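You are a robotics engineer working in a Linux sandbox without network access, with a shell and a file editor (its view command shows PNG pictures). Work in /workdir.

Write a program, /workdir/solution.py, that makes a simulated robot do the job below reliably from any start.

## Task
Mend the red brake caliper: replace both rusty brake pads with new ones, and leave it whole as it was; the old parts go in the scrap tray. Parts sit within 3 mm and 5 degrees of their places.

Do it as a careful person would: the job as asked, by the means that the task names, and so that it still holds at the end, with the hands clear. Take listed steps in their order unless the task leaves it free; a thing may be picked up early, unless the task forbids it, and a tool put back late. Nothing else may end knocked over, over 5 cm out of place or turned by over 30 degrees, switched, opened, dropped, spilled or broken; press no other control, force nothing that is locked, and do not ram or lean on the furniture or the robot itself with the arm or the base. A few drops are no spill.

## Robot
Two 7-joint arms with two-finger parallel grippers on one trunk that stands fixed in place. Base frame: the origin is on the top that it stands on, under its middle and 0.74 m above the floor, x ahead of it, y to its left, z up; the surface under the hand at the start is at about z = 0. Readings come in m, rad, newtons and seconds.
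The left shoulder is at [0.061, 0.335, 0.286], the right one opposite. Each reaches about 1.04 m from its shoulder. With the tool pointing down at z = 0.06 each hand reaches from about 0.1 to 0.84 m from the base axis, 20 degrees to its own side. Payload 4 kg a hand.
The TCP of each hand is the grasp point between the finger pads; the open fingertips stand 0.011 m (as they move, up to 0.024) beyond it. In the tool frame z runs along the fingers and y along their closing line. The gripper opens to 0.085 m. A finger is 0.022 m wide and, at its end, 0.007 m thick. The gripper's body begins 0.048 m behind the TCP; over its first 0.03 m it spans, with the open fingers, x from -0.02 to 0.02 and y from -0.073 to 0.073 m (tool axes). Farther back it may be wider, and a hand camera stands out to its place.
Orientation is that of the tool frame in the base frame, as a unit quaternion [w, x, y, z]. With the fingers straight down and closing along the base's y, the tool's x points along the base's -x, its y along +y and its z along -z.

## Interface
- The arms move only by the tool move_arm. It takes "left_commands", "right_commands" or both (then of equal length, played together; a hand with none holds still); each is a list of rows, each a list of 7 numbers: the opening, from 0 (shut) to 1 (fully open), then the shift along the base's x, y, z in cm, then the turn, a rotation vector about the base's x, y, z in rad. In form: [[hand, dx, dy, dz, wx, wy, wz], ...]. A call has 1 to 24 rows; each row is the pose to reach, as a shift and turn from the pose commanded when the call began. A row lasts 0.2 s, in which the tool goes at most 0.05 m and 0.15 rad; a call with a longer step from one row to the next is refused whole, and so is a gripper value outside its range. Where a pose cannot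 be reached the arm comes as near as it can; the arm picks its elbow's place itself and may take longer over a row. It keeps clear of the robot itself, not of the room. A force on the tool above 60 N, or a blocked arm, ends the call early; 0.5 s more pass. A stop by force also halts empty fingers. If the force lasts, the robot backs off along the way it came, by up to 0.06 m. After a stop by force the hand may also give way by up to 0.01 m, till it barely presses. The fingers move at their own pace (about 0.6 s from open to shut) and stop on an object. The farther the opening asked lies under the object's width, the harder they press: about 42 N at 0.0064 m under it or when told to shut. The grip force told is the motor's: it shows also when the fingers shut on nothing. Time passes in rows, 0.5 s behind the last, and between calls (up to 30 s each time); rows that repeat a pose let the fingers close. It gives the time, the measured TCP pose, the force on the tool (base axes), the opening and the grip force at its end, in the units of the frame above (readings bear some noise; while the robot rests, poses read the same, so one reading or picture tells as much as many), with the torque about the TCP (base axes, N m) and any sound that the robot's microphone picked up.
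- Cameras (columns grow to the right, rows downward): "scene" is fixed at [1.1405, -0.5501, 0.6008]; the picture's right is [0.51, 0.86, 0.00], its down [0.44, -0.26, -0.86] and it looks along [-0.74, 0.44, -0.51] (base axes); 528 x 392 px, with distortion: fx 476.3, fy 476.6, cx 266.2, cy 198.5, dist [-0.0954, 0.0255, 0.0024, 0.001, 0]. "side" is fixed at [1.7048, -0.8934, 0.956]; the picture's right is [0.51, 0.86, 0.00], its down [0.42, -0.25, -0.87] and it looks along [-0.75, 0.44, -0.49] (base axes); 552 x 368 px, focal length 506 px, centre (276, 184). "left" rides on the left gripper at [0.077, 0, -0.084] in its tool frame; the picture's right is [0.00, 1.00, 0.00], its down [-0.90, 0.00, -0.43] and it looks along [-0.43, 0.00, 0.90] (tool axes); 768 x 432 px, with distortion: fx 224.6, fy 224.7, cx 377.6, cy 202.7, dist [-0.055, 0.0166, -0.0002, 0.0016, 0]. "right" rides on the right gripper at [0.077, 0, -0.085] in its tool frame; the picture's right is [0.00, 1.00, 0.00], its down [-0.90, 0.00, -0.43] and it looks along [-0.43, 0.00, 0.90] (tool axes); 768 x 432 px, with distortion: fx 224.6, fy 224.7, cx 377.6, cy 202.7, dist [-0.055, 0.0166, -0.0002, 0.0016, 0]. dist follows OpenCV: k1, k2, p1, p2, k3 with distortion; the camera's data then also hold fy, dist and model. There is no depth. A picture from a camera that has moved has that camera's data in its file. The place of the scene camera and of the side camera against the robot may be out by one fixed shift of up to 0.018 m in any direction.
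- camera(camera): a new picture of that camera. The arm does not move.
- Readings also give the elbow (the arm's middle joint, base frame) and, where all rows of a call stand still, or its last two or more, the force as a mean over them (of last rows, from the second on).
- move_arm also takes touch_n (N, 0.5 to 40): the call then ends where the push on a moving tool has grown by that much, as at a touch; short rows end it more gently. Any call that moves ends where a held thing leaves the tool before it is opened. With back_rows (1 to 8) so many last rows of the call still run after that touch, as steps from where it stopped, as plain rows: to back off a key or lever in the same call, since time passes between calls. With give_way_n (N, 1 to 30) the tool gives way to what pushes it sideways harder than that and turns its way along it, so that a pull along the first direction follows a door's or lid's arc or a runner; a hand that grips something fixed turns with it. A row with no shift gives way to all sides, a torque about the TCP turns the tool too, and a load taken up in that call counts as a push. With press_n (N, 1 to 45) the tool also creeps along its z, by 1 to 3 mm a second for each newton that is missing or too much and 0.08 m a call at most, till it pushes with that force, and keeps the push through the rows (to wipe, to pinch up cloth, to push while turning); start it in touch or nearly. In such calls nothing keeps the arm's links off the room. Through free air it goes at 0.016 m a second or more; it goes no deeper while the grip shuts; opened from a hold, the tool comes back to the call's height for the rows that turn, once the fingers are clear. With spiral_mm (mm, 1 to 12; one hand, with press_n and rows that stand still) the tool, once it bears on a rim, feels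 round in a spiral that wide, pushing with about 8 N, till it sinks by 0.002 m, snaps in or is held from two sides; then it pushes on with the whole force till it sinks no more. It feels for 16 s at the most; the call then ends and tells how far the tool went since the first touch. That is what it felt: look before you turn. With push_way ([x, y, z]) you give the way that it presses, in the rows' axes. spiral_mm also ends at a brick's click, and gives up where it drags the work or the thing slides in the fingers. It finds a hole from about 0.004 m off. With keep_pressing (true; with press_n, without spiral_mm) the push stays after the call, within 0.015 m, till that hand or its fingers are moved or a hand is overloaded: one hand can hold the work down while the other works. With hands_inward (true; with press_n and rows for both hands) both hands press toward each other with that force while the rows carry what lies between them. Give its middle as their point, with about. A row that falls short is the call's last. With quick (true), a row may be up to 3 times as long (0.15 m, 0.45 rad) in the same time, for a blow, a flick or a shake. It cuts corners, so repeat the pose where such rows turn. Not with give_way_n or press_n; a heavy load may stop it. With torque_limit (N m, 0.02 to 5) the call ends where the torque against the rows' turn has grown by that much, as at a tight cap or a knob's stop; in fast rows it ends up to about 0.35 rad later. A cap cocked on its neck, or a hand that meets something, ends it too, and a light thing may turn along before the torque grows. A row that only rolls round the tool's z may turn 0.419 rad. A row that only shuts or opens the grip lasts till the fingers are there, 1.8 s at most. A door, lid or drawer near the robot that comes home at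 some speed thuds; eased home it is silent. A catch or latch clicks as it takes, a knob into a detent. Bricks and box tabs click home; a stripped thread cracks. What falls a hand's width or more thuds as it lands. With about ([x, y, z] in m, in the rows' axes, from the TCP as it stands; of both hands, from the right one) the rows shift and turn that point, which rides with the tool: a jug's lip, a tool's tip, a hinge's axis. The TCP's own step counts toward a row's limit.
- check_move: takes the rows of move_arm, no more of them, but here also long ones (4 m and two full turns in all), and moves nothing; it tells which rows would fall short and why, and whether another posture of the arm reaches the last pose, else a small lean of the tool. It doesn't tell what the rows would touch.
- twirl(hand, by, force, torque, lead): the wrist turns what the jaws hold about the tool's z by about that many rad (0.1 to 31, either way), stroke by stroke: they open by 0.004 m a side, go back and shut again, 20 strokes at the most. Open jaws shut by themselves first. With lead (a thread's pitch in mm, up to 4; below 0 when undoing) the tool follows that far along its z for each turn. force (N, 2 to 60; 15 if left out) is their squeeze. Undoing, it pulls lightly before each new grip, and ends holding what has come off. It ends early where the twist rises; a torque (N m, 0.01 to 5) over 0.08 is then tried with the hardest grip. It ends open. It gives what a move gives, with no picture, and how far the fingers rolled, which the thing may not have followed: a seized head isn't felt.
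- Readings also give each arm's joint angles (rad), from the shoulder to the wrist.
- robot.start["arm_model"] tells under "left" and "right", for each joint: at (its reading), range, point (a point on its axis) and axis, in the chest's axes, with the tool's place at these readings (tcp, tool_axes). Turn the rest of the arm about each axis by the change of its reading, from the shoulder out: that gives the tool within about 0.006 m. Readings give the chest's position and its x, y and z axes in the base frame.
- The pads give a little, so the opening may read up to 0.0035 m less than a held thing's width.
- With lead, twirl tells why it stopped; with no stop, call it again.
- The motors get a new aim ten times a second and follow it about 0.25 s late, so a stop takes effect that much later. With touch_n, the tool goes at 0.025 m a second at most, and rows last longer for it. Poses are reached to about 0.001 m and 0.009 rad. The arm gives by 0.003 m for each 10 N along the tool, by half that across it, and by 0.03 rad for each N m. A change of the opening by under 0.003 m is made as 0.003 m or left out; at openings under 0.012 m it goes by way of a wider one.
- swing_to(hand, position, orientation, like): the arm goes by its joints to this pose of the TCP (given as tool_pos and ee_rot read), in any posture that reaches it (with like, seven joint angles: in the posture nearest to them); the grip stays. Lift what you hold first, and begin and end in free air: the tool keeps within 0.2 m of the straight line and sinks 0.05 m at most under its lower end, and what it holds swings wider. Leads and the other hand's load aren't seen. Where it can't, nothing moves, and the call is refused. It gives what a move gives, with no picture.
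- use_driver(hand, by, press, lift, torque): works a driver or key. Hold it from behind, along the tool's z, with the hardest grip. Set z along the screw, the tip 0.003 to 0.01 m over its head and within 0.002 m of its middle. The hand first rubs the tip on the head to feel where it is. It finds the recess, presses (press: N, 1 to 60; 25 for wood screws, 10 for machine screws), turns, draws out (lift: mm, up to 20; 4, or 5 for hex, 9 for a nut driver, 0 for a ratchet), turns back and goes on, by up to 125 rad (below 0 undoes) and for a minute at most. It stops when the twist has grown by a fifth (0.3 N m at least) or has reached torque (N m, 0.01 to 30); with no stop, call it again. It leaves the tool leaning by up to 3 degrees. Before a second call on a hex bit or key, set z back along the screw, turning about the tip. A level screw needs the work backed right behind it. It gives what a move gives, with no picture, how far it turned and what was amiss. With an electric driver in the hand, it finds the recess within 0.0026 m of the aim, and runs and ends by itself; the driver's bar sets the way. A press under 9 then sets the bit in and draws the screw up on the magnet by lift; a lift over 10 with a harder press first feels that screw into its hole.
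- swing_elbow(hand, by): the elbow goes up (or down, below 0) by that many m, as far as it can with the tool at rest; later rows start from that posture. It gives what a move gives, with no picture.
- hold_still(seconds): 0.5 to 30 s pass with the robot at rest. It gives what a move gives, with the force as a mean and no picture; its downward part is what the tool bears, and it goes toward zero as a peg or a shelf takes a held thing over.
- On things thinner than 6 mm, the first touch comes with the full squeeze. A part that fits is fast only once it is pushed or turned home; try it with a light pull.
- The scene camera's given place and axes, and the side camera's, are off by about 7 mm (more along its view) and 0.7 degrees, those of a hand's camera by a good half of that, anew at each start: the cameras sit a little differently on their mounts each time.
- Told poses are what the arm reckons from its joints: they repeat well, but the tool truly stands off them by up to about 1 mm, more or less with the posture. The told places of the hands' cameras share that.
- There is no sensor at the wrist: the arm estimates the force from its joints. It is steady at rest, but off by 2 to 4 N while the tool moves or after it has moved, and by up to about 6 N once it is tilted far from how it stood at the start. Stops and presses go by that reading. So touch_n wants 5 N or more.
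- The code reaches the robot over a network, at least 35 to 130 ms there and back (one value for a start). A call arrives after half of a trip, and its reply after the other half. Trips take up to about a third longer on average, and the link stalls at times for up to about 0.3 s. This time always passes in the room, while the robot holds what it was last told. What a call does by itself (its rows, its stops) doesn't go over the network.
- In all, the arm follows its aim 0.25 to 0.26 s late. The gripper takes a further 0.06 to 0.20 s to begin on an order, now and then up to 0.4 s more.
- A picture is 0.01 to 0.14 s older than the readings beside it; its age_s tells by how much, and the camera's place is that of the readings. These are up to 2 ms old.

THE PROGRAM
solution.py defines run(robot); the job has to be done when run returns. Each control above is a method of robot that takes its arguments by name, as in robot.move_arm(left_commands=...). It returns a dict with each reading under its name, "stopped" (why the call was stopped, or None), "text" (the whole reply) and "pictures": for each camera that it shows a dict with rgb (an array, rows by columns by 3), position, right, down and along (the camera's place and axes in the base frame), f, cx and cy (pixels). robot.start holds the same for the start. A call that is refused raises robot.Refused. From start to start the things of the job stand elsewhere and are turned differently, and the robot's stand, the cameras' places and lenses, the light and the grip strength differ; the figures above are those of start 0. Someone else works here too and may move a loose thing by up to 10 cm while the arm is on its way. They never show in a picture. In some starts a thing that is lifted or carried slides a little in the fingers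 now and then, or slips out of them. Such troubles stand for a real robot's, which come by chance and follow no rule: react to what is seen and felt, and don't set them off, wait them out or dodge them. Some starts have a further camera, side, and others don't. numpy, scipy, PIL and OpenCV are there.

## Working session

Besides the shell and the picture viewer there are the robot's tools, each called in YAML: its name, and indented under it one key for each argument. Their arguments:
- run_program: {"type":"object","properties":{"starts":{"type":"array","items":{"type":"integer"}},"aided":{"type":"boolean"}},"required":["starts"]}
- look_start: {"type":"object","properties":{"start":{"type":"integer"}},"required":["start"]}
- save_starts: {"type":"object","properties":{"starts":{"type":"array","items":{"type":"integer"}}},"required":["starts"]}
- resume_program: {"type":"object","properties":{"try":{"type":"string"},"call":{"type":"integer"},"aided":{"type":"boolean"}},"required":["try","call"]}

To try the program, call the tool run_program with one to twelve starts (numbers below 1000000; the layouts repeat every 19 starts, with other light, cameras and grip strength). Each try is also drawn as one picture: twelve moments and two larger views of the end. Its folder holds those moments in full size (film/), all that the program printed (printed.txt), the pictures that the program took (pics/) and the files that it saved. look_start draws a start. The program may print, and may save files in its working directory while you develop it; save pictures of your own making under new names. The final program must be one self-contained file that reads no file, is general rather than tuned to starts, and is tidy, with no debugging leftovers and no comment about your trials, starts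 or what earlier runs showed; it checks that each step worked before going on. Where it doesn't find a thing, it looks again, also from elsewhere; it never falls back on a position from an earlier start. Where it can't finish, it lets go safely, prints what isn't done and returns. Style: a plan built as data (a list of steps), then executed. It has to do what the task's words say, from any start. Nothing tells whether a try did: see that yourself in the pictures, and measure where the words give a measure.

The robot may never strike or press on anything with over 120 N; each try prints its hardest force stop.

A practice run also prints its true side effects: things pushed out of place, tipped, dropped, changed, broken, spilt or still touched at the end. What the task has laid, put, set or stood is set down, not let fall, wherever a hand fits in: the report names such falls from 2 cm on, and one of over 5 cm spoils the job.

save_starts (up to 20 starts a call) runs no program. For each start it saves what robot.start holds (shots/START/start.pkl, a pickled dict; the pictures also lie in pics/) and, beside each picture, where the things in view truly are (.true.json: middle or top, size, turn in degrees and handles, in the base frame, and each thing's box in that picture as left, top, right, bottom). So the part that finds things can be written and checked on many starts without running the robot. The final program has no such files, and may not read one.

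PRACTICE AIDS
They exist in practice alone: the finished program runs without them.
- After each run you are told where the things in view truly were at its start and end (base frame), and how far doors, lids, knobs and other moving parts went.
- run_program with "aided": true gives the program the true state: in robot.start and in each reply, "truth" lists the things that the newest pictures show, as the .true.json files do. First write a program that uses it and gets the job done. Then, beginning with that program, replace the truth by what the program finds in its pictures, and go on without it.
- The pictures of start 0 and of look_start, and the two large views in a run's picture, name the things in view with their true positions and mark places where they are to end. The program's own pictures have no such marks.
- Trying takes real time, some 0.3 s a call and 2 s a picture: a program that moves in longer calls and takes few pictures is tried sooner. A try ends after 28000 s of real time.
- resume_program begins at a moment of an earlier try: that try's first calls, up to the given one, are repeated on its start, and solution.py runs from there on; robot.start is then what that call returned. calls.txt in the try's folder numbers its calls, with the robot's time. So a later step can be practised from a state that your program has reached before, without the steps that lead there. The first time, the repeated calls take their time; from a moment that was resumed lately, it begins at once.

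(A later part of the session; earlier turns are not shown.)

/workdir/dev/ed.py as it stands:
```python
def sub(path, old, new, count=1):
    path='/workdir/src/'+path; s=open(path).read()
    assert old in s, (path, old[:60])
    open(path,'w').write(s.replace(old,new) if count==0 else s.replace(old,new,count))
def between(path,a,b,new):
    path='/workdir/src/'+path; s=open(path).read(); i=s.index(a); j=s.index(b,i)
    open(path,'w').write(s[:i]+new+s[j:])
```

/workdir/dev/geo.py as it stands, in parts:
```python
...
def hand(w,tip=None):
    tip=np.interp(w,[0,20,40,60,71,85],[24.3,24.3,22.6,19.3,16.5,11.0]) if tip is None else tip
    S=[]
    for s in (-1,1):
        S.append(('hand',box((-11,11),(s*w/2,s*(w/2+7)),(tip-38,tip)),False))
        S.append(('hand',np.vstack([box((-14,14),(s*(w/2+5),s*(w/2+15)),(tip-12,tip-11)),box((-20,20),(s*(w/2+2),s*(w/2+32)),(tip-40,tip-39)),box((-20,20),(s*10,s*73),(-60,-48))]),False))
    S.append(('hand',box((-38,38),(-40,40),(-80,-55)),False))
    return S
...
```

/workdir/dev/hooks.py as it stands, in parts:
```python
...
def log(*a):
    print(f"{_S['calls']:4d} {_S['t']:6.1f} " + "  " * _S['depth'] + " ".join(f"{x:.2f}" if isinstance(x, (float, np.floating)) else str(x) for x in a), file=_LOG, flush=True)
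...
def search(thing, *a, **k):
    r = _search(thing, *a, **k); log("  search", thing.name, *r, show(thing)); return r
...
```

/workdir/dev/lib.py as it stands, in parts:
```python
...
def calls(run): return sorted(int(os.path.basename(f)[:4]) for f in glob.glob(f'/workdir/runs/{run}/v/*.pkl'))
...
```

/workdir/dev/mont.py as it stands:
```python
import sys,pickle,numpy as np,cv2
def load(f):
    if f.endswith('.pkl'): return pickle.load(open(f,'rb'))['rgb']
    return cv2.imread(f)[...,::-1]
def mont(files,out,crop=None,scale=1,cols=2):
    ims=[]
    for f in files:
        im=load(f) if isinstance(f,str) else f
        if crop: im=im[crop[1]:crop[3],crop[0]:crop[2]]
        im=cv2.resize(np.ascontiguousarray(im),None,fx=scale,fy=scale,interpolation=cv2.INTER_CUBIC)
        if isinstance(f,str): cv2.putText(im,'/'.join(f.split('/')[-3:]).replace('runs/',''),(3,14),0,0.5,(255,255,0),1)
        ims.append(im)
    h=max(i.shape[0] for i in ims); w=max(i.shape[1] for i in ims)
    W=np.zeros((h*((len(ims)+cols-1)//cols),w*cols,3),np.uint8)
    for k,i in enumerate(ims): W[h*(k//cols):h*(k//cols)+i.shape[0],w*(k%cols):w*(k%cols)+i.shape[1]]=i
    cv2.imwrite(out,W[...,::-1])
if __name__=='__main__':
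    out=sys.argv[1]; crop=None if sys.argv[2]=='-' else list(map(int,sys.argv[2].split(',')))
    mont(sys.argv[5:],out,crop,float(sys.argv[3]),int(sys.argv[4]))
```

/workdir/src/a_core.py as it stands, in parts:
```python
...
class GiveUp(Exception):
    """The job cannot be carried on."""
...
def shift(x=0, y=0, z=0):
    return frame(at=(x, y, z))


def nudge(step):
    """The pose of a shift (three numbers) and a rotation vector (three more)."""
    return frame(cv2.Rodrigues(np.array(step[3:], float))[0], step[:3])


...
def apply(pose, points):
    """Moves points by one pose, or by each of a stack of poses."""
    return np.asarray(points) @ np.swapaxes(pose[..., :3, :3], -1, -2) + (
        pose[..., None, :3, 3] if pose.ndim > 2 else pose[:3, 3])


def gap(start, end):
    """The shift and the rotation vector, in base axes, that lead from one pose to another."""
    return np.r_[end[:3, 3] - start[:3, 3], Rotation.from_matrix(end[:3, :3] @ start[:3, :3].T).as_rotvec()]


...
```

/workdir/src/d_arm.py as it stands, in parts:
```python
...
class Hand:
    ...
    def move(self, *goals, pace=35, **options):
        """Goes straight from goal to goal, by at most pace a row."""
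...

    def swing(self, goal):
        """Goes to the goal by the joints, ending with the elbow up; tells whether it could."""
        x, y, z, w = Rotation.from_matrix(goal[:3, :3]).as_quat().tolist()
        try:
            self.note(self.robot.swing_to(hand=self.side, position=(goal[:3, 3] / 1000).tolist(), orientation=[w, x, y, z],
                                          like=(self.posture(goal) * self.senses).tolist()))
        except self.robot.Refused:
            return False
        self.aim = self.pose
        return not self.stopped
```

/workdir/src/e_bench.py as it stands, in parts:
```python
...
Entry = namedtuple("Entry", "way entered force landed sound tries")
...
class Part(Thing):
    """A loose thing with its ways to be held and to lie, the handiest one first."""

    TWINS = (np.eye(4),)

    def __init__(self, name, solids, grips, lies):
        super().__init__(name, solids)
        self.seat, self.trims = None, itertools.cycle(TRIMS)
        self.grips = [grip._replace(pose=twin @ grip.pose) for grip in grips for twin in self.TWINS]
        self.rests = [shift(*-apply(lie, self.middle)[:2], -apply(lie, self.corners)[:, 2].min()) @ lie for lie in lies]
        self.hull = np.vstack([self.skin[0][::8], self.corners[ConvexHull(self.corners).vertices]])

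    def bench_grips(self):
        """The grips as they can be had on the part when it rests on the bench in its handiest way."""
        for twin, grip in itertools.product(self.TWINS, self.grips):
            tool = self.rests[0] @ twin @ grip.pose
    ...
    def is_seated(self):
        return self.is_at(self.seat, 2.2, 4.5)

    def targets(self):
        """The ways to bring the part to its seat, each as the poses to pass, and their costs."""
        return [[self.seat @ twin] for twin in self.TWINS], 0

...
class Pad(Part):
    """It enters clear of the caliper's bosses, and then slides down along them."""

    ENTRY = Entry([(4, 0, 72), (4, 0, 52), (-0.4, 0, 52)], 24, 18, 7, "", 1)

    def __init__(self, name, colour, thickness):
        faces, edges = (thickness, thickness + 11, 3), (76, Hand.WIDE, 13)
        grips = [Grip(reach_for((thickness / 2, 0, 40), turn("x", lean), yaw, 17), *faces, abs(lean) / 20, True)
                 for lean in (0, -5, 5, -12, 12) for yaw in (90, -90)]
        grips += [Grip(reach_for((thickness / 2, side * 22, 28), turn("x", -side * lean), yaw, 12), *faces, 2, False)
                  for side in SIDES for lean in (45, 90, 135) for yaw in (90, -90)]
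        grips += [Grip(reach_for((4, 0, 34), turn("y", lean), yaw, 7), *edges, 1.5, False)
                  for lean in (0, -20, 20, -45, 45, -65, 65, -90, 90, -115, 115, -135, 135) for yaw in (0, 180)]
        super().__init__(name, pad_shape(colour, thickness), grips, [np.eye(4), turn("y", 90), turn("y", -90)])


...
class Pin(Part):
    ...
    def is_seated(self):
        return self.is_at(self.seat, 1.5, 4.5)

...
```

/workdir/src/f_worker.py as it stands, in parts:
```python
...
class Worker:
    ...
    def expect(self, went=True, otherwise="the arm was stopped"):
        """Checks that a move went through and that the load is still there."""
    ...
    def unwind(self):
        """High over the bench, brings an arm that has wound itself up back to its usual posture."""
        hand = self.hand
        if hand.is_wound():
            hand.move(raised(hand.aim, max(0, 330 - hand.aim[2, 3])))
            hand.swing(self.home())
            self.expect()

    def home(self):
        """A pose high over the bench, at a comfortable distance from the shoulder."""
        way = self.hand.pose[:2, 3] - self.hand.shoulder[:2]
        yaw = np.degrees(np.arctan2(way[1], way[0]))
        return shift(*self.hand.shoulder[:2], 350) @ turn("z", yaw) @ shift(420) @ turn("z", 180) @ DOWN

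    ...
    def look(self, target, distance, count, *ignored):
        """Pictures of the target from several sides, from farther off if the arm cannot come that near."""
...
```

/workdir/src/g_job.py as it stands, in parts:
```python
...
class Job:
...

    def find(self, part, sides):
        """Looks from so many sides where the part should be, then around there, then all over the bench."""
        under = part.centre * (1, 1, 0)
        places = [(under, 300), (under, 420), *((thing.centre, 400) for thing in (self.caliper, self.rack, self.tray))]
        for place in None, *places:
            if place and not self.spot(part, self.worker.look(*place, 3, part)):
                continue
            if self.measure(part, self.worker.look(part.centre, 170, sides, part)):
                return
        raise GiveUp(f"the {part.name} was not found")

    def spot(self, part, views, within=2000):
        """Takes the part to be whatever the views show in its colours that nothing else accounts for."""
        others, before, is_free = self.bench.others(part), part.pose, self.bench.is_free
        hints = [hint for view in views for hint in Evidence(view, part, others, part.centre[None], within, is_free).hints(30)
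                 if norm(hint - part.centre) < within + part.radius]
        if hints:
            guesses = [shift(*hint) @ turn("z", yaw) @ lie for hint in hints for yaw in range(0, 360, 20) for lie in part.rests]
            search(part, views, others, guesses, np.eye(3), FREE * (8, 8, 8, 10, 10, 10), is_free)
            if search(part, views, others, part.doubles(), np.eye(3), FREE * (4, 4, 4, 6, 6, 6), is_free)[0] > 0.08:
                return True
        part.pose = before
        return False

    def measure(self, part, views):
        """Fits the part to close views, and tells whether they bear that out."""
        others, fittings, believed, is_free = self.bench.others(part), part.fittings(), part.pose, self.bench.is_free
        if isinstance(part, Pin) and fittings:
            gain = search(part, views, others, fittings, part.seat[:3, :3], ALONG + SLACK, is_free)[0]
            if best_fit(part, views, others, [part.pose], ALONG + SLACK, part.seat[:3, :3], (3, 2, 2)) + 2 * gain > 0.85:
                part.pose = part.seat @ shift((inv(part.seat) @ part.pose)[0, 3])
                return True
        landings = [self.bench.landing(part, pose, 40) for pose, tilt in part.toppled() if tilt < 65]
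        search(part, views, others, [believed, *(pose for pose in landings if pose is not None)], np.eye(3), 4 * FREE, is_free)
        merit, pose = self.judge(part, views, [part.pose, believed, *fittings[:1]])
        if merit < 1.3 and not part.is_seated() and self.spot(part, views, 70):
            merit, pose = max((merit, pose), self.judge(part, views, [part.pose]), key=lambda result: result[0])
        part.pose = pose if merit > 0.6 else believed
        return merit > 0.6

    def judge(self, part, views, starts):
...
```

View /workdir/runs/026_start15/film.png

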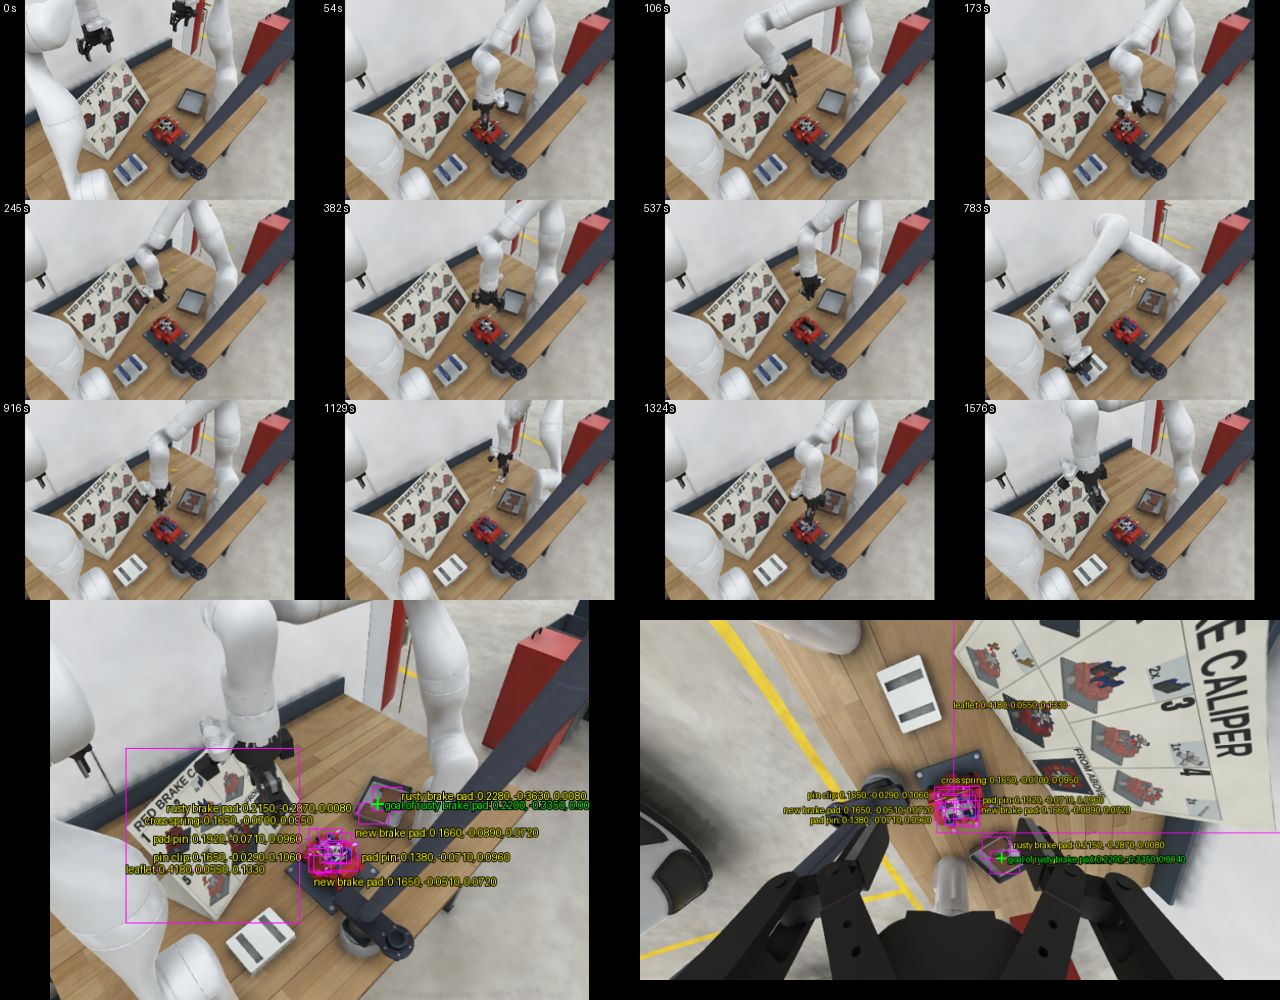

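```bash
cd /workdir && cat dev/lg.sh; dev/lg.sh 026_start15 415 600 'search|  fit|judge' | cut -c1-230
```

```text
#!/bin/bash
# lg.sh run from to [exclude-regex]
awk -v a=$2 -v b=$3 '$1>=a && $1<=b' /workdir/runs/$1/log.txt | grep -Ev "${4:-search|  find }" | sed -E 's/ +/ /g; s/\[ /[/g; s/ \]/]/g; s/^ ?([0-9]+) [0-9.]+/\1/; s/move_arm //; s/(first|second) //' | cut -c1-${W:-175}
420 grasped spring [399.6 -441. 34.1] w 13.90 q [-0.2 0.6 -0.2 2.2 0.3 0.4 -1.6]
432 ! [165.6 -69.1 122.1] [0.2 -0.4 0.8] touch 8
434 ! [165.8 -68.8 122.] [-0.8 -0.3 1.1] touch 8
434 felt spring [-0.3 0.7 4.] 8
441 ! [165. -68.7 122.3] [-0.1 -0.5 1.] touch 8
443 ! [165.9 -69.2 122.1] [1.1 -0.8 0.9] touch 8
443 felt spring [0.2 0.8 4.1] 8
452 ! [166.3 -69.5 122.1] [0.6 -0.9 1.8] touch 8
454 ! [166.5 -69. 122.1] [0.3 -1. 1.] touch 8
454 felt spring [0. 1.4 4.1] 8
459 ! [163.7 -69.3 124.9] [0.3 -0.4 1.4] touch 8
461 ! [163.2 -68.9 124.9] [-0.1 0.1 1.1] touch 8
461 felt spring [-0.2 -1.9 6.9] 8
461 MISHAP in fit the spring does not go in
461 recover
463 choose grip [-0.2 0. 34.] [0. -0. -10.] w 14 cost 0 goal [400. -440. 0.] tool z [0. 0. -10.] q [-0.3 0.6 0. 2.2 0. 0.4 1.8]
468 ! [400.5 -440.2 41.7] [0.4 -1.1 2.] touch 6
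468 release spring [400.6 -439.9 19.] ypr [60.1 -0.4 0.1] [0.4 -1.1 2.]
470 find spring
480 measure spring True [400.8 -439.7 11.2] ypr [60.3 0. -0.] err [0.8 -0.7 -0.8] true yaw 60.0 tilt 0
480 choose grip [-0. -0. 34.] [-0. 0. -10.] w 14 cost 0.00 goal [165.1 -69.2 84.] tool z [0. -0. -10.] q [1.2 0.3 0. 2.3 0. 0.6 -0.4]
492 grasped spring [400.9 -440.2 34.] w 13.90 q [-0.4 0.6 0.1 2.1 -0.2 0.4 -1.2]
499 ! [165.2 -68.5 121.5] [-0.5 -0.4 1.3] touch 8
501 ! [164.7 -67.5 120.8] [0.3 0. 1.2] touch 8
501 felt spring [-1.9 -0.4 2.8] 8
509 ! [164.9 -70.5 122.4] [-1.2 -0.5 1.1] touch 8
511 ! [164.9 -70.7 122.2] [-0.2 -0.8 1.5] touch 8
511 felt spring [1.1 0. 4.2] 8
520 ! [168.5 -68.2 123.5] [0.6 -0.3 1.4] touch 8
522 ! [168.5 -68. 123.] [-0.5 -0.4 0.7] touch 8
522 felt spring [-1.3 3.5 5.] 8
529 ! [162.8 -69. 121.1] [-0.2 -1. 1.6] touch 8
531 ! [162.8 -68.9 120.9] [-1.2 -1.3 1.5] touch 8
531 felt spring [-0.9 -2.2 2.9] 8
531 MISHAP in fit the spring does not go in
531 recover
533 choose grip [-0.4 -0. 34.] [0. -0. -10.] w 14 cost 0 goal [400. -440. 0.] tool z [-0. -0. -10.] q [-0.3 0.6 0. 2.2 -0. 0.4 1.8]
538 ! [399.8 -439.6 34.4] [-1.1 -1.2 0.9] touch 6
540 ! [400.3 -439.6 34.3] [-0.3 0.2 1.1] touch 6
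540 release spring [400.2 -439.8 11.5] ypr [-119.9 0.3 0.2] [-0.3 0.2 1.1]
542 find spring
552 measure spring True [400.1 -439.8 11.2] ypr [-119.6 0. 0.] err [1.1 0.2 -0.8] true yaw -120.0 tilt 0
552 choose grip [0. 0. 34.] [0. -0. -10.] w 14 cost 0.00 goal [165.1 -69.2 84.] tool z [0. -0. -10.] q [1.2 0.3 0. 2.3 0. 0.6 -0.4]
564 grasped spring [399.3 -439.4 34.] w 13.90 q [-0.5 0.6 0.3 2.1 -0.5 0.4 -0.9]
572 ! [164.6 -70. 118.] [0. -0.6 1.5] touch 8
574 ! [165.1 -69. 117.8] [-0.3 -0.7 0.9] touch 8
574 felt spring [-0.4 0. -0.3] 8
575 release spring [165.1 -68.9 95.] ypr [-90.2 0.1 0.1] seat [-0.4 0. -0.3] [-0.4 -0.9 1.2]
577 find spring
585 measure spring True [165.1 -69.2 95.2] ypr [-89.9 0. 0.] seat [0. 0. 0.] err [0.1 0.8 0.2] true yaw -90.0 tilt 0
585 ===== push the pin home cpu 50.30 pics 72
585 find pin
590 measure pin True [300.7 -159.4 4.2] ypr [-90.1 -1.7 0.] err [0.7 0.6 0.2] true yaw -7.0 tilt 88
590 choose grip [-1.2 0. 23.4] [2.6 -0. -9.7] w 6 cost 1.25 goal [137.8 -168.2 96.] tool z [-2. -2.6 -9.4] q [1. 0.3 0. 2.3 0.1 0.8 -0.6]
```

```bash
cd /workdir && dev/lg.sh 026_start8 385 480 'search|  fit|judge' | cut -c1-250
```

```text
392 ! [510.9 136.2 96.6] [-1.1 0.3 -0.6] touch 8
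394 ! [510.8 136.1 96.7] [-0.9 -0.2 -2.2] touch 8
394 felt new pad [-0.1 0.2 -0.1] 8
395 ! [510.8 135.9 96.9] [0.3 0.2 -1.8] touch 18
395 felt new pad [-0.2 0.3 0.1] 18
396 release new pad [511.2 135.1 72.7] ypr [0.1 -0. -0.] seat [0.1 0.2 0.2] [1.9 0.5 -2.9]
398 find new pad
402 measure new pad True [511.1 134.9 72.5] ypr [-0. 0. 0.] seat [0. -0. 0.] err [0.1 -0.1 0.5] true yaw 0.0 tilt 0
402 ===== fit the new pad cpu 43.27 pics 55
402 find new pad
407 measure new pad True [801.7 154.8 36.5] ypr [179.8 -0.1 0.2] err [-0.3 -0.2 0.5] true yaw 180.0 tilt 0
407 choose: none
407 choose grip [8.9 0. 38.9] [-7.1 -0. -7.1] w 76 cost 1.50 goal [360. 147.5 0.] tool z [0. 7.1 -7.1] q [-0.9 1. 0. 1.6 0.5 1.3 0.3]
422 grasped new pad [800.2 154.9 43.4] w 76.00 q [-0. 1.1 -0.5 1.5 -1.2 -0.6 -1.9]
427 ! [359. 121.2 215.4] [-0.9 -0.9 -0.6] left hand out of reach, approached as far as the arm can: row 4 (row 4: joint 6, 7 at its end (1 is at the shoulder); short by 0.017 
427 REFUSED swing_to it found no way there; nothing moved
428 ! [365.9 125. 217.3] [-2.1 -1.8 -0.8] left hand out of reach, approached as far as the arm can: row 2 (row 2: joint 6, 7 at its end (1 is at the shoulder); short by 0.02 m
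429 ! [364.9 124.7 221.8] [-1.9 -1.6 -1.2] left hand out of reach, approached as far as the arm can: row 1 (row 1: joint 6, 7 at its end (1 is at the shoulder); short by 0.024
429 REFUSED swing_to it found no way there; nothing moved
430 ! [372. 128.8 223.3] [-2.8 -1.3 -1.4] left hand out of reach, approached as far as the arm can: row 2 (row 2: joint 6, 7 at its end (1 is at the shoulder); short by 0.02 m
430 MISHAP in go the arm cannot get there
430 recover
433 ! [371.1 129.7 227.2] [-1.9 -1.4 -1.] left hand out of reach, approached as far as the arm can: row 1 (row 1: joint 6, 7 at its end (1 is at the shoulder); short by 0.023 
433 REFUSED swing_to it found no way there; nothing moved
433 choose grip [9. 0. 39.4] [-7.1 -0. -7.1] w 76 cost 0 goal [360. 132.5 0.] tool z [-0. -7.1 -7.1] q [0.1 0.8 0. 2.3 -1.5 0.8 0.]
434 ! [369.9 129.5 231.] [-1.3 -1.6 -1.9] left hand out of reach, approached as far as the arm can: row 1 (row 1: joint 6, 7 at its end (1 is at the shoulder); short by 0.031 
434 REFUSED swing_to it found no way there; nothing moved
435 ! [385. 139.2 236.3] [-1.5 -1.2 -2.3] left hand out of reach, approached as far as the arm can: row 2 (row 2: joint 6, 7 at its end (1 is at the shoulder); short by 0.011 
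436 ! [383.4 139.4 239.] [-0.9 -0.8 -3.1] left hand out of reach, approached as far as the arm can: row 1 (row 1: joint 6, 7 at its end (1 is at the shoulder); short by 0.028 
436 REFUSED swing_to it found no way there; nothing moved
437 ! [396.9 148.8 245.5] [-1.9 -1. -2.3] left hand out of reach, approached as far as the arm can: row 2 (row 2: joint 6, 7 at its end (1 is at the shoulder); short by 0.011 
438 ! [396.4 148.8 248.1] [-0.3 -0.5 -3.] left hand out of reach, approached as far as the arm can: row 1 (row 1: joint 6, 7 at its end (1 is at the shoulder); short by 0.026 
438 REFUSED swing_to it found no way there; nothing moved
439 ! [417.9 161.6 258.6] [-1.9 -0.7 -1.9] left hand out of reach, approached as far as the arm can: row 3 (row 3: joint 6, 7 at its end (1 is at the shoulder); short by 0.03 
439 MISHAP in go the arm cannot get there
439 recover
442 ! [416.9 161.2 260.8] [-1.8 -0.7 -1.3] left hand out of reach, approached as far as the arm can: row 1 (row 1: joint 6, 7 at its end (1 is at the shoulder); short by 0.022
442 REFUSED swing_to it found no way there; nothing moved
442 choose grip [9. 0. 39.4] [-7.1 -0. -7.1] w 76 cost 0 goal [233.5 83.8 0.] tool z [-6.1 3.5 -7.1] q [-0.8 1. 0. 1.6 -0.2 1.3 -0.1]
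443 ! [416.1 162.2 262.9] [-1.4 -0.4 -1.5] left hand out of reach, approached as far as the arm can: row 1 (row 1: joint 6, 7 at its end (1 is at the shoulder); short by 0.032
443 REFUSED swing_to it found no way there; nothing moved
444 ! [444.8 167.4 279.4] [-2.1 -1.9 -0.7] left hand out of reach, approached as far as the arm can: row 3 (row 3: joint 6, 7 at its end (1 is at the shoulder); short by 0.02 
445 ! [540.7 158.6 360.3] [-0.6 -0.4 -2.1] left hand out of reach, approached as far as the arm can: row 6 (row 6: joint 6, 7 at its end (1 is at the shoulder); short by 0.011
451 ! [242. 79.3 39.9] [-1.2 -0.5 -0.3] touch 6
453 ! [241.5 79.2 39.6] [-2. 0.6 -1.6] touch 6
453 release new pad [240.2 80. 32.7] ypr [-30. 0.2 -0.] [-2. 0.6 -1.6]
455 find new pad
464 measure new pad True [239.2 80.7 32.6] ypr [-30.6 0. 0.] err [0.2 0.7 0.6] true yaw -31.0 tilt 0
464 choose grip [7.5 -0. 57.] [0. 0. -10.] w 15 cost 0.00 goal [555.6 134.8 40.] tool z [-0. -0. -10.] q [-0.4 0.7 0. 1.5 0. 0.9 -2.]
475 grasped new pad [239.2 80.7 57.4] w 15.20 q [-1.2 0.5 0.3 2.3 -0.4 0.4 1.6]
```

```bash
cd /workdir && cat dev/ed.py; cat dev/mock.py; cat dev/mockall.sh; grep -c "out of reach" runs/02[56]_*/log.txt; python3 - <<'E'
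import re,glob
# accepted merits per part kind and state
from collections import defaultdict
d=defaultdict(list)
for f in sorted(glob.glob('/workdir/runs/02[56]_*/log.txt')):
    m=[]
    for l in open(f):
        if ' judge ' in l: m.append(float(l.split()[-1]))
        if ' measure ' in l:
            name=re.search(r'measure (?:first |second )?([a-z ]+) (True|False)',l)
            seated=bool(re.search(r'seat \[ *-?0\. +-?0\. +-?0\. *\]',l))
            if m: d[name[1],name[2],'seat' if seated else 'loose'].append(max(m))
            m=[]
for k,v in sorted(d.items()): print(k,len(v),sorted(v)[:8])
E
```

```text
def sub(path, old, new, count=1):
    path='/workdir/src/'+path; s=open(path).read()
    assert old in s, (path, old[:60])
    open(path,'w').write(s.replace(old,new) if count==0 else s.replace(old,new,count))
def between(path,a,b,new):
    path='/workdir/src/'+path; s=open(path).read(); i=s.index(a); j=s.index(b,i)
    open(path,'w').write(s[:i]+new+s[j:])
exec(open('/workdir/dev/lib.py').read())
np.set_printoptions(precision=1,suppress=True,linewidth=190)
L=pickle.load(open('/workdir/dev/lenses.pkl','rb'))
def mock(s,verbose=True):
    st=pickle.load(open(f'/workdir/shots/{s}/start.pkl','rb'))
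    class R: start=st; Refused=ValueError
    job=Job(R); C=true_caliper(s); job.caliper.pose=C; job.rack.pose=C@shift(-240,-20)
    vs=[V(f,L[s]) for f in sorted(glob.glob(f'/workdir/runs/019_start{s}/[oc]?.pkl'))]
    tt=[t for v in vs for t in v.truth if t['name']=='scrap tray'][0]; job.tray.pose=shift(*1e3*np.array(tt['centre'][:2]))@turn('z',tt['yaw'])
    hand=min(job.hands,key=lambda h:norm(C[:2,3]-h.shoulder[:2])); w=job.worker=Worker(hand,job.bench,job.body)
    job.parts['first new pad'].pose,job.parts['second new pad'].pose=sorted((job.rack.pose@x for x in RACK_SLOTS),key=lambda x:norm(x[:3,3]-hand.shoulder))
    job.fill_seats(); job.bench.learn(vs); S=dict(rows=0,bad=0,w=0,worst=99)
    def play(poses,**k):
        P=np.array(poses); a=hand.posture(P); room=np.minimum(a-hand.limits[:,0],hand.limits[:,1]-a); room[:,3]=np.minimum(room[:,3],a[:,3]-0.1)
        if room.min()<0: print('      UNREACHABLE',P[room.min(1).argmin()][:3,3],a[room.min(1).argmin()])
        m=job.bench.clearance(apply(P,hand_points(round(hand.width))),[job.body]).min()
        if m<-12: print('      mast/hill',m,P[-1][:3,3])
        S['rows']+=len(poses); hand.aim=hand.pose=poses[-1]; hand.angles=a[-1]; hand.width=max(hand.opening,S['w']); hand.heard='snap'; return True
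    hand.play=play; hand.swing=lambda g:play([g]); hand.opening=85; play([shift(400,hand.shoulder[1],380)@turn('z',180)@DOWN])
    g0=w.grasp
    def grasp(part,grip): S['w']=grip.width; g0(part,grip)
    w.grasp=grasp; w.picture=lambda:None; globals()['search']=lambda *a:(1,1); hand.is_wound=lambda:False; job.track_tray=lambda v:True
    r0=w.release
    def release(): w.expect(); r0(); S['w']=0
    w.release=release
    def set_down(goal):
        p=w.held; hand.move(goal@w.grip.pose); w.release(); p.pose=p.toppled()[0][0] if 'old' not in p.name else goal@turn('y',np.degrees(np.arcsin(goal[2,2]))*-np.sign(goal[2,0]))
        p.pose=raised(p.pose,-apply(p.pose,p.corners)[:,2].min()+3*('old' in p.name))
    w.set_down=set_down
    f0=w.feel
    def feel(*g,**k):
        r=f0(*g,**k); p=w.held
        if p is not None and p.seat is not None and p.is_at(p.seat,16,5) and p.pose[2,3]<p.seat[2,3]-1: hand.move(raised(hand.aim,p.seat[2,3]-p.pose[2,3])); w.expect()
        return r
    w.feel=feel
    def shove(ax,d): hand.move(ax@shift(-d)@inv(ax)@hand.aim)
    w.shove=shove
    def find(p,sides):
        n=len(w.look(p.centre,170,2,p))
        if n<2: print('      views',n)
        if isinstance(p,Pin): p.unroll()
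        if p.is_seated(): p.pose=p.seat
    job.find=find
    def take(part,grip):
        if not w.held: w.grasp(part,grip); w.lift()
    job.take=take; c0=w.choose
    def choose(part,*a,**k):
        t=time.time(); r=c0(part,*a,**k)
        if not r: print('   none')
        elif verbose:
            A=(w.held.pose if w.held else part.pose)@r[0].pose; B=r[1]@r[0].pose
            print('   grip',r[0].pose[:3,3],'w',r[0].width,'c %.1f'%r[0].cost,'z',A[:3,2],'goal',r[1][:3,3],'z',B[:3,2],'strain %.1f'%hand.strain(B),'%.1fs'%(time.time()-t))
        return r
    w.choose=choose; t0=time.time()
    for step in PLAN:
        if verbose: print(step.words)
        try: job.perform(step)
        except GiveUp as e: print('GIVE UP',step.words,e); break
    print('start',s,'rows',S['rows'],'cpu %.0f'%(time.time()-t0)); return job
if __name__=='__main__':
    for s in sys.argv[2:]: job=mock(int(s),sys.argv[1]=='v')
#!/bin/bash
cd /workdir
(timeout 400 python3 -u dev/mock.py v 1 3 6 2 4 5 > /tmp/a.txt 2>&1 & timeout 400 python3 -u dev/mock.py v 15 7 8 9 10 12 > /tmp/b.txt 2>&1; wait)
cat /tmp/a.txt /tmp/b.txt | grep -E "w 20 |^start|UNREACH|mast|GIVE|views|none|Error" | uniq -c | sed -E 's/ +/ /g' | cut -c1-115 | awk '{n++} /start/{n=0} n<9'
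runs/025_start1/log.txt:0
runs/025_start11/log.txt:0
runs/025_start15/log.txt:0
runs/025_start3/log.txt:0
runs/025_start6/log.txt:0
runs/025_start8/log.txt:0
runs/026_start10/log.txt:0
runs/026_start15/log.txt:0
runs/026_start3/log.txt:0
runs/026_start5/log.txt:0
runs/026_start8/log.txt:15
runs/026_start9/log.txt:0
('clip', 'True', 'loose') 25 [1.07, 1.15, 1.31, 1.31, 1.33, 1.34, 1.4, 1.42]
('clip', 'True', 'seat') 23 [0.61, 0.74, 0.75, 0.91, 0.93, 0.95, 0.98, 1.01]
('new pad', 'True', 'loose') 33 [0.73, 0.75, 0.79, 0.84, 0.86, 0.9, 0.92, 0.97]
('new pad', 'True', 'seat') 24 [0.87, 0.87, 0.93, 0.93, 0.99, 0.99, 1.0, 1.04]
('old pad', 'True', 'loose') 26 [1.07, 1.16, 1.22, 1.44, 1.45, 1.46, 1.52, 1.58]
('old pad', 'True', 'seat') 23 [0.67, 0.83, 0.85, 0.87, 0.93, 0.93, 0.93, 0.93]
('pin', 'False', 'loose') 1 [0.25]
('pin', 'True', 'loose') 70 [0.64, 0.7, 0.71, 0.71, 0.71, 0.72, 0.72, 0.73]
('spring', 'True', 'loose') 28 [1.82, 1.82, 1.87, 2.05, 2.07, 2.09, 2.14, 2.16]
('spring', 'True', 'seat') 24 [1.28, 1.3, 1.46, 1.46, 1.49, 1.49, 1.5, 1.5]
```

```bash
cd /workdir && cat > dev/merits.py <<'E'
import re,glob,sys
lim=float(sys.argv[1])
for f in sorted(sum((glob.glob(f'/workdir/runs/{r}_*/log.txt') for r in sys.argv[2:]),[])):
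    m=[]
    for l in open(f):
        if ' judge ' in l: m.append(float(l.split()[-1]))
        if ' measure ' in l:
            if m and max(m)<lim and '025_start3' not in f: print(f.split('/')[3],max(m),re.sub(r' +',' ',re.sub(r'ypr \[.*?\]','',l))[:130].strip())
            m=[]
E
python3 dev/merits.py 0.9 025 026; cat dev/e23.py; cat dev/lib.py
```

```text
025_start1 0.83 211 447.1 measure first old pad True [165.3 -91.7 72.5] seat [0. 0. 0.] err [0.3 0.3 0.5] true yaw 90.0 tilt 0
025_start1 0.67 245 529.3 measure second old pad True [165.4 -47.7 72.5] seat [-0. -0. 0.] err [1.4 0.3 0.5] true yaw -90.0 tilt 0
025_start15 0.85 282 600.6 measure second old pad True [165. -47.1 72.5] seat [0. 0. 0.] err [-0. 1.9 0.5] true yaw -91.0 tilt 0
025_start6 0.75 28 78.8 measure clip True [570.3 134.5 106. ] seat [-0. 0. 0.] err [-0.7 -0.5 -0. ] true yaw 180.0 tilt 0
025_start6 0.61 727 1358.0 measure clip True [570.3 134.5 106. ] seat [-0. 0. 0.] err [-0.7 -0.5 -0. ] true yaw 0.0 tilt 0
026_start10 0.84 354 693.6 measure first new pad True [ 196.4 -156.4 35.3] err [-1.6 -1.4 -0.7] true yaw 0.0 tilt 0
026_start15 0.87 278 596.6 measure second old pad True [165.1 -47.2 72.5] seat [0. 0. 0.] err [1.1 1.8 0.5] true yaw -91.0 tilt 0
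026_start3 0.79 310 626.9 measure first new pad True [ 197.5 -155.7 36.3] err [-0.5 -0.7 0.3] true yaw 0.0 tilt 0
026_start5 0.75 359 752.6 measure first new pad True [ 198. -154.1 36.5] err [0. 0.9 0.5] true yaw 0.0 tilt 0
026_start5 0.87 388 808.1 measure first new pad True [ 488.3 -134.5 72.5] seat [0. 0. 0.] err [-0.7 0.5 0.5] true yaw 180.0 tilt 0
026_start8 0.86 370 722.4 measure first new pad True [737.3 155.2 36. ] err [-0.7 0.2 0. ] true yaw 180.0 tilt 0
026_start9 0.73 305 603.4 measure first new pad True [738.1 154.7 37.2] err [ 0.1 -0.3 1.2] true yaw 180.0 tilt 0
026_start9 0.74 630 1173.9 measure clip True [571.1 135.3 106. ] seat [0. 0. 0.] err [0.1 0.3 0. ] true yaw 180.0 tilt 0
# one measure in detail: run call name
exec(open('/workdir/dev/lib.py').read())
np.set_printoptions(precision=1)
_b,_s=best_fit,search
def best_fit(t,*a,**k): r=_b(t,*a,**k); print('   fit %.2f'%r,t.centre); return r
def search(t,*a,**k): r=_s(t,*a,**k); print('   search %.2f %.2f'%r,t.centre); return r
ims=[]
for a in sys.argv[1:]:
    run,c,name=a.split(':'); c=int(c); C=calls(run); k=C.index(c)
    vs=[load(run,x)[1] for x in C[k-1:k+1]]; job=load(run,c)[0]; p=job.parts[name]; t=true(vs[1],p); T=1e3*np.array(t['centre'])
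    print(a,'prior',p.centre,'true',T,t['tilt']); print(job.measure(p,vs),p.centre)
    ims+=[draw(v,[p],job.bench.others(p),around=T,half=90,scale=2) for v in vs]
W=4; ims+=[ims[0]*0]*(-len(ims)%W)
from PIL import Image
Image.fromarray(np.vstack([np.hstack(ims[i:i+W]) for i in range(0,len(ims),W)])).save('/tmp/m.png')
import pickle,glob,json,time,sys,os
for _f in sorted(glob.glob('/workdir/src/*.py')): exec(compile(open(_f).read(),_f,'exec'))
np.set_printoptions(precision=2,suppress=True,linewidth=170)
exec(open('/workdir/dev/mont.py').read().split('if __name__')[0])
class H_: pass
def V(f,lens=None,wood=None):
    p=pickle.load(open(f,'rb')); h=H_(); h.pose=frame(p['tR'],1e3*np.array(p['tp'])); h.width=p['width']*1e3
    v=View(p,h); v.truth=p['truth']['things'] if isinstance(p['truth'],dict) else p['truth']; v.tool=h.pose; v.name=f
    if lens is not None: v.pose=v.pose@lens
    v.white=v.wood() if wood is None else wood; v.tones=v.tones-v.white
    return v
def true_caliper(s):
    s%=19
    return shift(530,135)@turn('z',180) if s in (6,8,9,12,16,18) else shift(165,-70)@turn('z',-90) if s in (1,15) else shift(470,-135)
def seated(C,new=False):
    P=lambda:pad_shape('blue',15) if new else pad_shape('rust',8)
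    return [Thing('pad',P(),C@shift(-26,0,40)),Thing('pad',P(),C@shift(26,0,40)@turn('z',180)),Thing('spring',spring_shape(),C@shift(z=84)),
      Thing('pin',pin_shape(),C@shift(2,-27.5,96)),Thing('pin',pin_shape(),C@shift(2,27.5,96)),Thing('clip',clip_shape(),C@shift(-41,0,106))]
def draw(v,things,others=(),crop=None,scale=2,around=None,half=60):
    if around is not None:
        u=np.clip(v.project(around)[0],half,v.size-half).astype(int); crop=(u[0]-half,u[1]-half,u[0]+half,u[1]+half)
    crop=crop or (0,0,*v.size)
    im=cv2.resize(np.clip(v.rgb[crop[1]:crop[3],crop[0]:crop[2]],0,255).astype(np.uint8),None,fx=scale,fy=scale,interpolation=cv2.INTER_CUBIC)
    for t in things:
        for u in v.outline(t,[o for o in [*things,*others] if o is not t])[1]: cv2.circle(im,tuple(np.round(((u-crop[:2]+0.5)*scale-0.5)*4).astype(int).tolist()),2,(0,255,0),-1,shift=2)
    return im
def err(A,B): return gap(B,A)*[1,1,1,57.3,57.3,57.3]

class FakeRobot:
    Refused=Exception
    def __init__(s,start): s.start=start
_NAMES = {'clip': 'pin clip', 'spring': 'cross spring', 'pin': 'pad pin', 'old pad': 'rusty brake pad', 'new pad': 'new brake pad', 'scrap tray': 'scrap tray'}
_jobs={}
def load(run,call):
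    """job with state restored at that picture, and its view"""
    p=pickle.load(open(f'/workdir/runs/{run}/v/{call:04d}.pkl','rb')); d=p['state']
    if run not in _jobs:
        if len(_jobs)>2: _jobs.clear()
        _jobs[run]=Job(FakeRobot(pickle.load(open(f'/workdir/runs/{run}/start.pkl','rb'))))
    job=_jobs[run]
    for t in job.bench.things: t.pose,t.seat=d['poses'].get(t.name,(t.pose,None))
    b=job.bench; b.wood,b.free=(np.unpackbits(m).reshape(b.free.shape)>0 for m in d['maps']); b.learn([])
    hand=[h for h in job.hands if h.side==d['side']][0]; w=job.worker=Worker(hand,b,job.body)
    w.lens,w.wood,hand.aim,hand.opening,w.held,w.grip=d['lens'],d['wood'],d['aim'],d['opening'],job.parts.get(d['held']),d['grip'] and Grip(*d['grip'])
    hand.pose,hand.width,hand.angles=d['pose'],d['width'],d['angles']; hand.text=''
    hand.picture=lambda:p
    v=w.picture(); v.truth=p['truth']; v.call=call
    return job,v
def calls(run): return sorted(int(os.path.basename(f)[:4]) for f in glob.glob(f'/workdir/runs/{run}/v/*.pkl'))
def true(v,part):
    name=[x for k,x in _NAMES.items() if part.name.endswith(k)][0]
    ts=[t for t in v.truth if t['name']==name]
    return min(ts,key=lambda t:norm(1e3*np.array(t['centre'])-part.centre)) if ts else None
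```

```bash
cd /workdir && python3 dev/e23.py "025_start6:727:clip" "025_start1:245:second old pad" "026_start9:305:first new pad" "026_start9:630:clip"
```

```text
025_start6:727:clip prior [570.7 134.6 105.8] true [571. 135. 106.] 0
   search 0.22 0.62 [569.2 135.7  95.9]
   fit 0.77 [570.8 134.4 105.4]
   search -0.08 0.33 [570.3 134.5 106. ]
True [570.3 134.5 106. ]
025_start1:245:second old pad prior [165.4 -47.7  72.5] true [164. -48.  72.] 0
   search 0.18 0.62 [164.7 -52.6  69.2]
   fit 0.70 [164.7 -49.6  71.8]
   search -0.01 0.46 [165.4 -47.7  72.5]
True [165.4 -47.7  72.5]
026_start9:305:first new pad prior [739.2 156.6  36.5] true [738. 155.  36.] 0
   search 0.04 0.73 [734.1 155.4  31.4]
   fit 0.88 [738.1 154.7  37.2]
   search -0.08 0.66 [738.1 154.7  37.2]
   search 0.12 0.56 [718.5 115.6 -23.6]
   search 0.13 0.56 [720.3 114.3 -23.3]
   fit 0.13 [720.6 115.2 -23.9]
   search 0.10 0.53 [720.6 115.2 -23.9]
True [738.1 154.7  37.2]
026_start9:630:clip prior [570.8 135.3 107.4] true [571. 135. 106.] 0
   search 0.27 0.65 [571.3 135.2 100.8]
   fit 0.79 [571.6 135.1 105.2]
   search -0.02 0.39 [571.1 135.3 106. ]
True [571.1 135.3 106. ]
```

View /tmp/m.png

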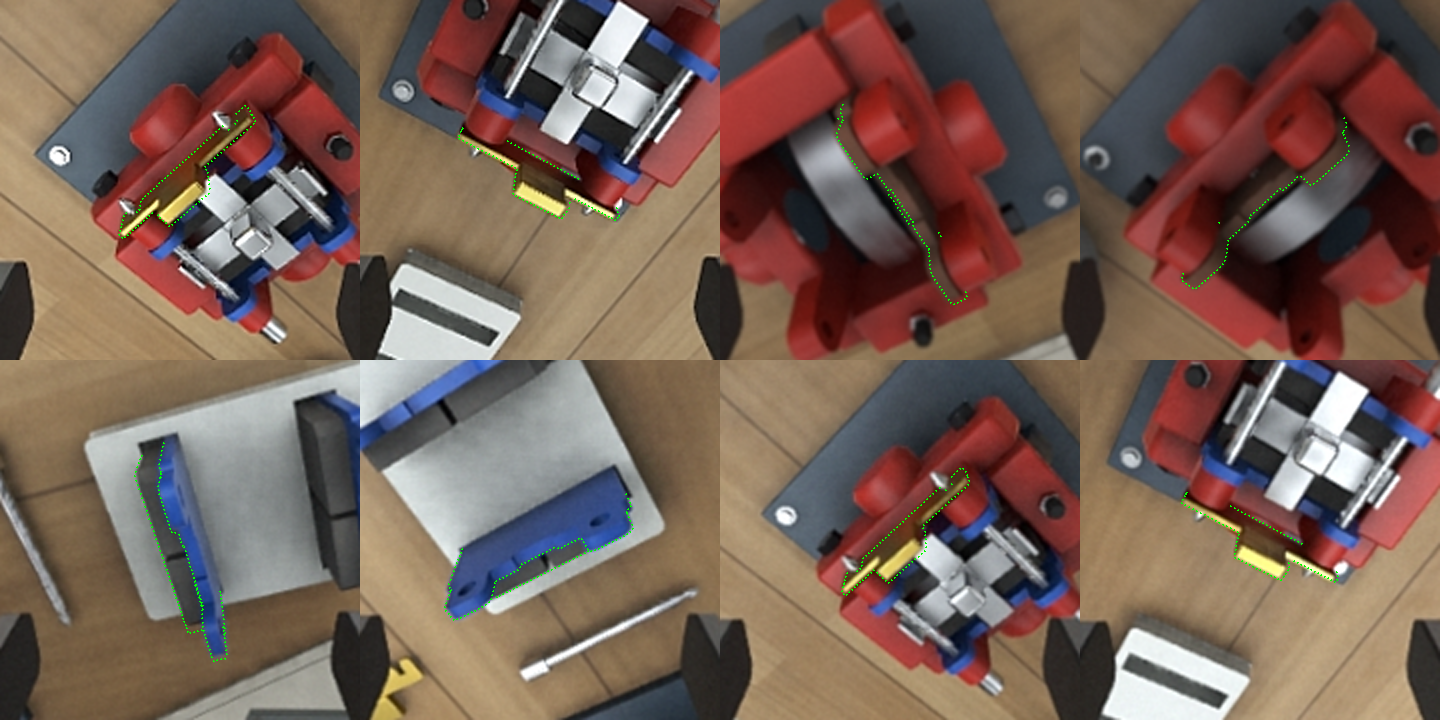

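```bash
cd /workdir && python3 - <<'E'
exec(open('/workdir/dev/ed.py').read())
# thresholds, twin identity, find
between('g_job.py','    def find(self, part, sides):','    def spot(self','''    def find(self, part, sides):
        """Looks from so many sides where the part should be, then around there, then all over the bench."""
        expected, under = part.pose, part.centre * (1, 1, 0)
        places = [(under, 300), (under, 420), *((thing.centre, 400) for thing in (self.caliper, self.rack, self.tray))]
        for place in None, *places:
            part.pose = expected
            if place:
                self.spot(part, self.worker.look(*place, 3, part))
            if self.measure(part, self.worker.look(part.centre, 170, 4 if place else sides, part)):
                return
        raise GiveUp(f"the {part.name} was not found")

''')
sub('g_job.py','''        part.pose = pose if merit > 0.6 else believed
        return merit > 0.6
''','''        part.pose = min((pose @ twin for twin in part.TWINS), key=lambda twin: norm(gap(twin, believed)[3:]))
        return merit > (0.5 if part.is_seated() else part.MERIT)
''')
sub('e_bench.py','''    """A loose thing with its ways to be held and to lie, the handiest one first."""

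    TWINS = (np.eye(4),)
''','''    """A loose thing with its ways to be held and to lie, the handiest one first.

    TWINS are the turns that leave it looking the same, and MERIT is how well it has to match the pictures.
    """

    TWINS, MERIT = (np.eye(4),), 0.8
''')
sub('e_bench.py','''    ENTRY = Entry([(4, 0, 72)''','''    MERIT = 0.55
    ENTRY = Entry([(4, 0, 72)''')
sub('e_bench.py','''        """The ways to bring the part to its seat, each as the poses to pass, and their costs."""
        return [[self.seat @ twin] for twin in self.TWINS], 0''','''        """The ways to bring the part to its seat, each as the poses to pass, and their costs; best is as it sat."""
        return [[self.seat @ twin] for twin in self.TWINS], 5 * np.arange(len(self.TWINS))''')
# unwind
sub('f_worker.py','''            hand.swing(self.home())
            self.expect()
''','''            if not hand.swing(self.home()):
                hand.straighten()
                hand.swing(hand.pose)
            self.expect()
''')
sub('d_arm.py','''    def swing(self, goal):''','''    def straighten(self):
        """Turns the hand about the wrist till it is nearly in line with the forearm."""
        wrist = apply(self.pose, (0, 0, -self.links[2]))
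        forearm = (wrist - self.elbow) / norm(wrist - self.elbow)
        axis = np.cross(self.pose[:3, 2], forearm)
        angle = max(np.arccos(np.clip(self.pose[:3, 2] @ forearm, -1, 1)) - 0.35, 0)
        self.aim = self.pose
        self.move(*(shift(*wrist) @ nudge([0, 0, 0, *axis / (norm(axis) + 1e-9) * angle * share]) @ shift(*-wrist) @ self.pose
                    for share in (0.25, 0.5, 0.75, 1)))

    def swing(self, goal):''')
E
grep -n "TRIMS\|trims" src/*.py; dev/lg.sh 026_start8 422 427 xxx; python3 - <<'E'
import glob
print(open('/workdir/runs/026_start8/calls.txt').read().split('\n')[420:450].__repr__()[:2500])
E
```

```text
src/e_bench.py:122:TRIMS = (0, 0), (0, 0), (0, 1.5), (0, -1.5), (-1.2, 0), (1.2, 0), (-0.6, 2.8), (-0.6, -2.8)
src/e_bench.py:140:        self.seat, self.trims = None, itertools.cycle(TRIMS)
src/g_job.py:286:        for attempt, trim in enumerate(itertools.islice(part.trims, entry.tries)):
src/g_job.py:353:        for z, y in itertools.islice(pin.trims, 6):
422 grasped new pad [800.2 154.9 43.4] w 76.00 q [-0. 1.1 -0.5 1.5 -1.2 -0.6 -1.9]
427 ! [359. 121.2 215.4] [-0.9 -0.9 -0.6] left hand out of reach, approached as far as the arm can: row 4 (row 4: joint 6, 7 at its end (1 is at the shoulder); short by 0.017 
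427 REFUSED swing_to it found no way there; nothing moved
['421 825.6 s move_arm', '422 827.2 s move_arm', '423 830.6 s move_arm', '424 835.3 s move_arm', '425 839.9 s move_arm', '426 843.4 s move_arm', '427 844.8 s move_arm', '428 845.9 s move_arm', '429 846.6 s move_arm', '430 847.7 s move_arm', '431 848.5 s move_arm', '432 849.2 s move_arm', '433 850.0 s move_arm', '434 850.9 s move_arm', '435 852.0 s move_arm', '436 852.8 s move_arm', '437 853.9 s move_arm', '438 854.6 s move_arm', '439 856.0 s move_arm', '440 856.7 s move_arm', '441 857.4 s move_arm', '442 858.2 s move_arm', '443 859.1 s move_arm', '444 860.4 s move_arm', '445 862.3 s move_arm', '446 867.1 s move_arm', '447 871.8 s move_arm', '448 876.3 s move_arm', '449 880.9 s move_arm', '450 883.4 s move_arm']
```

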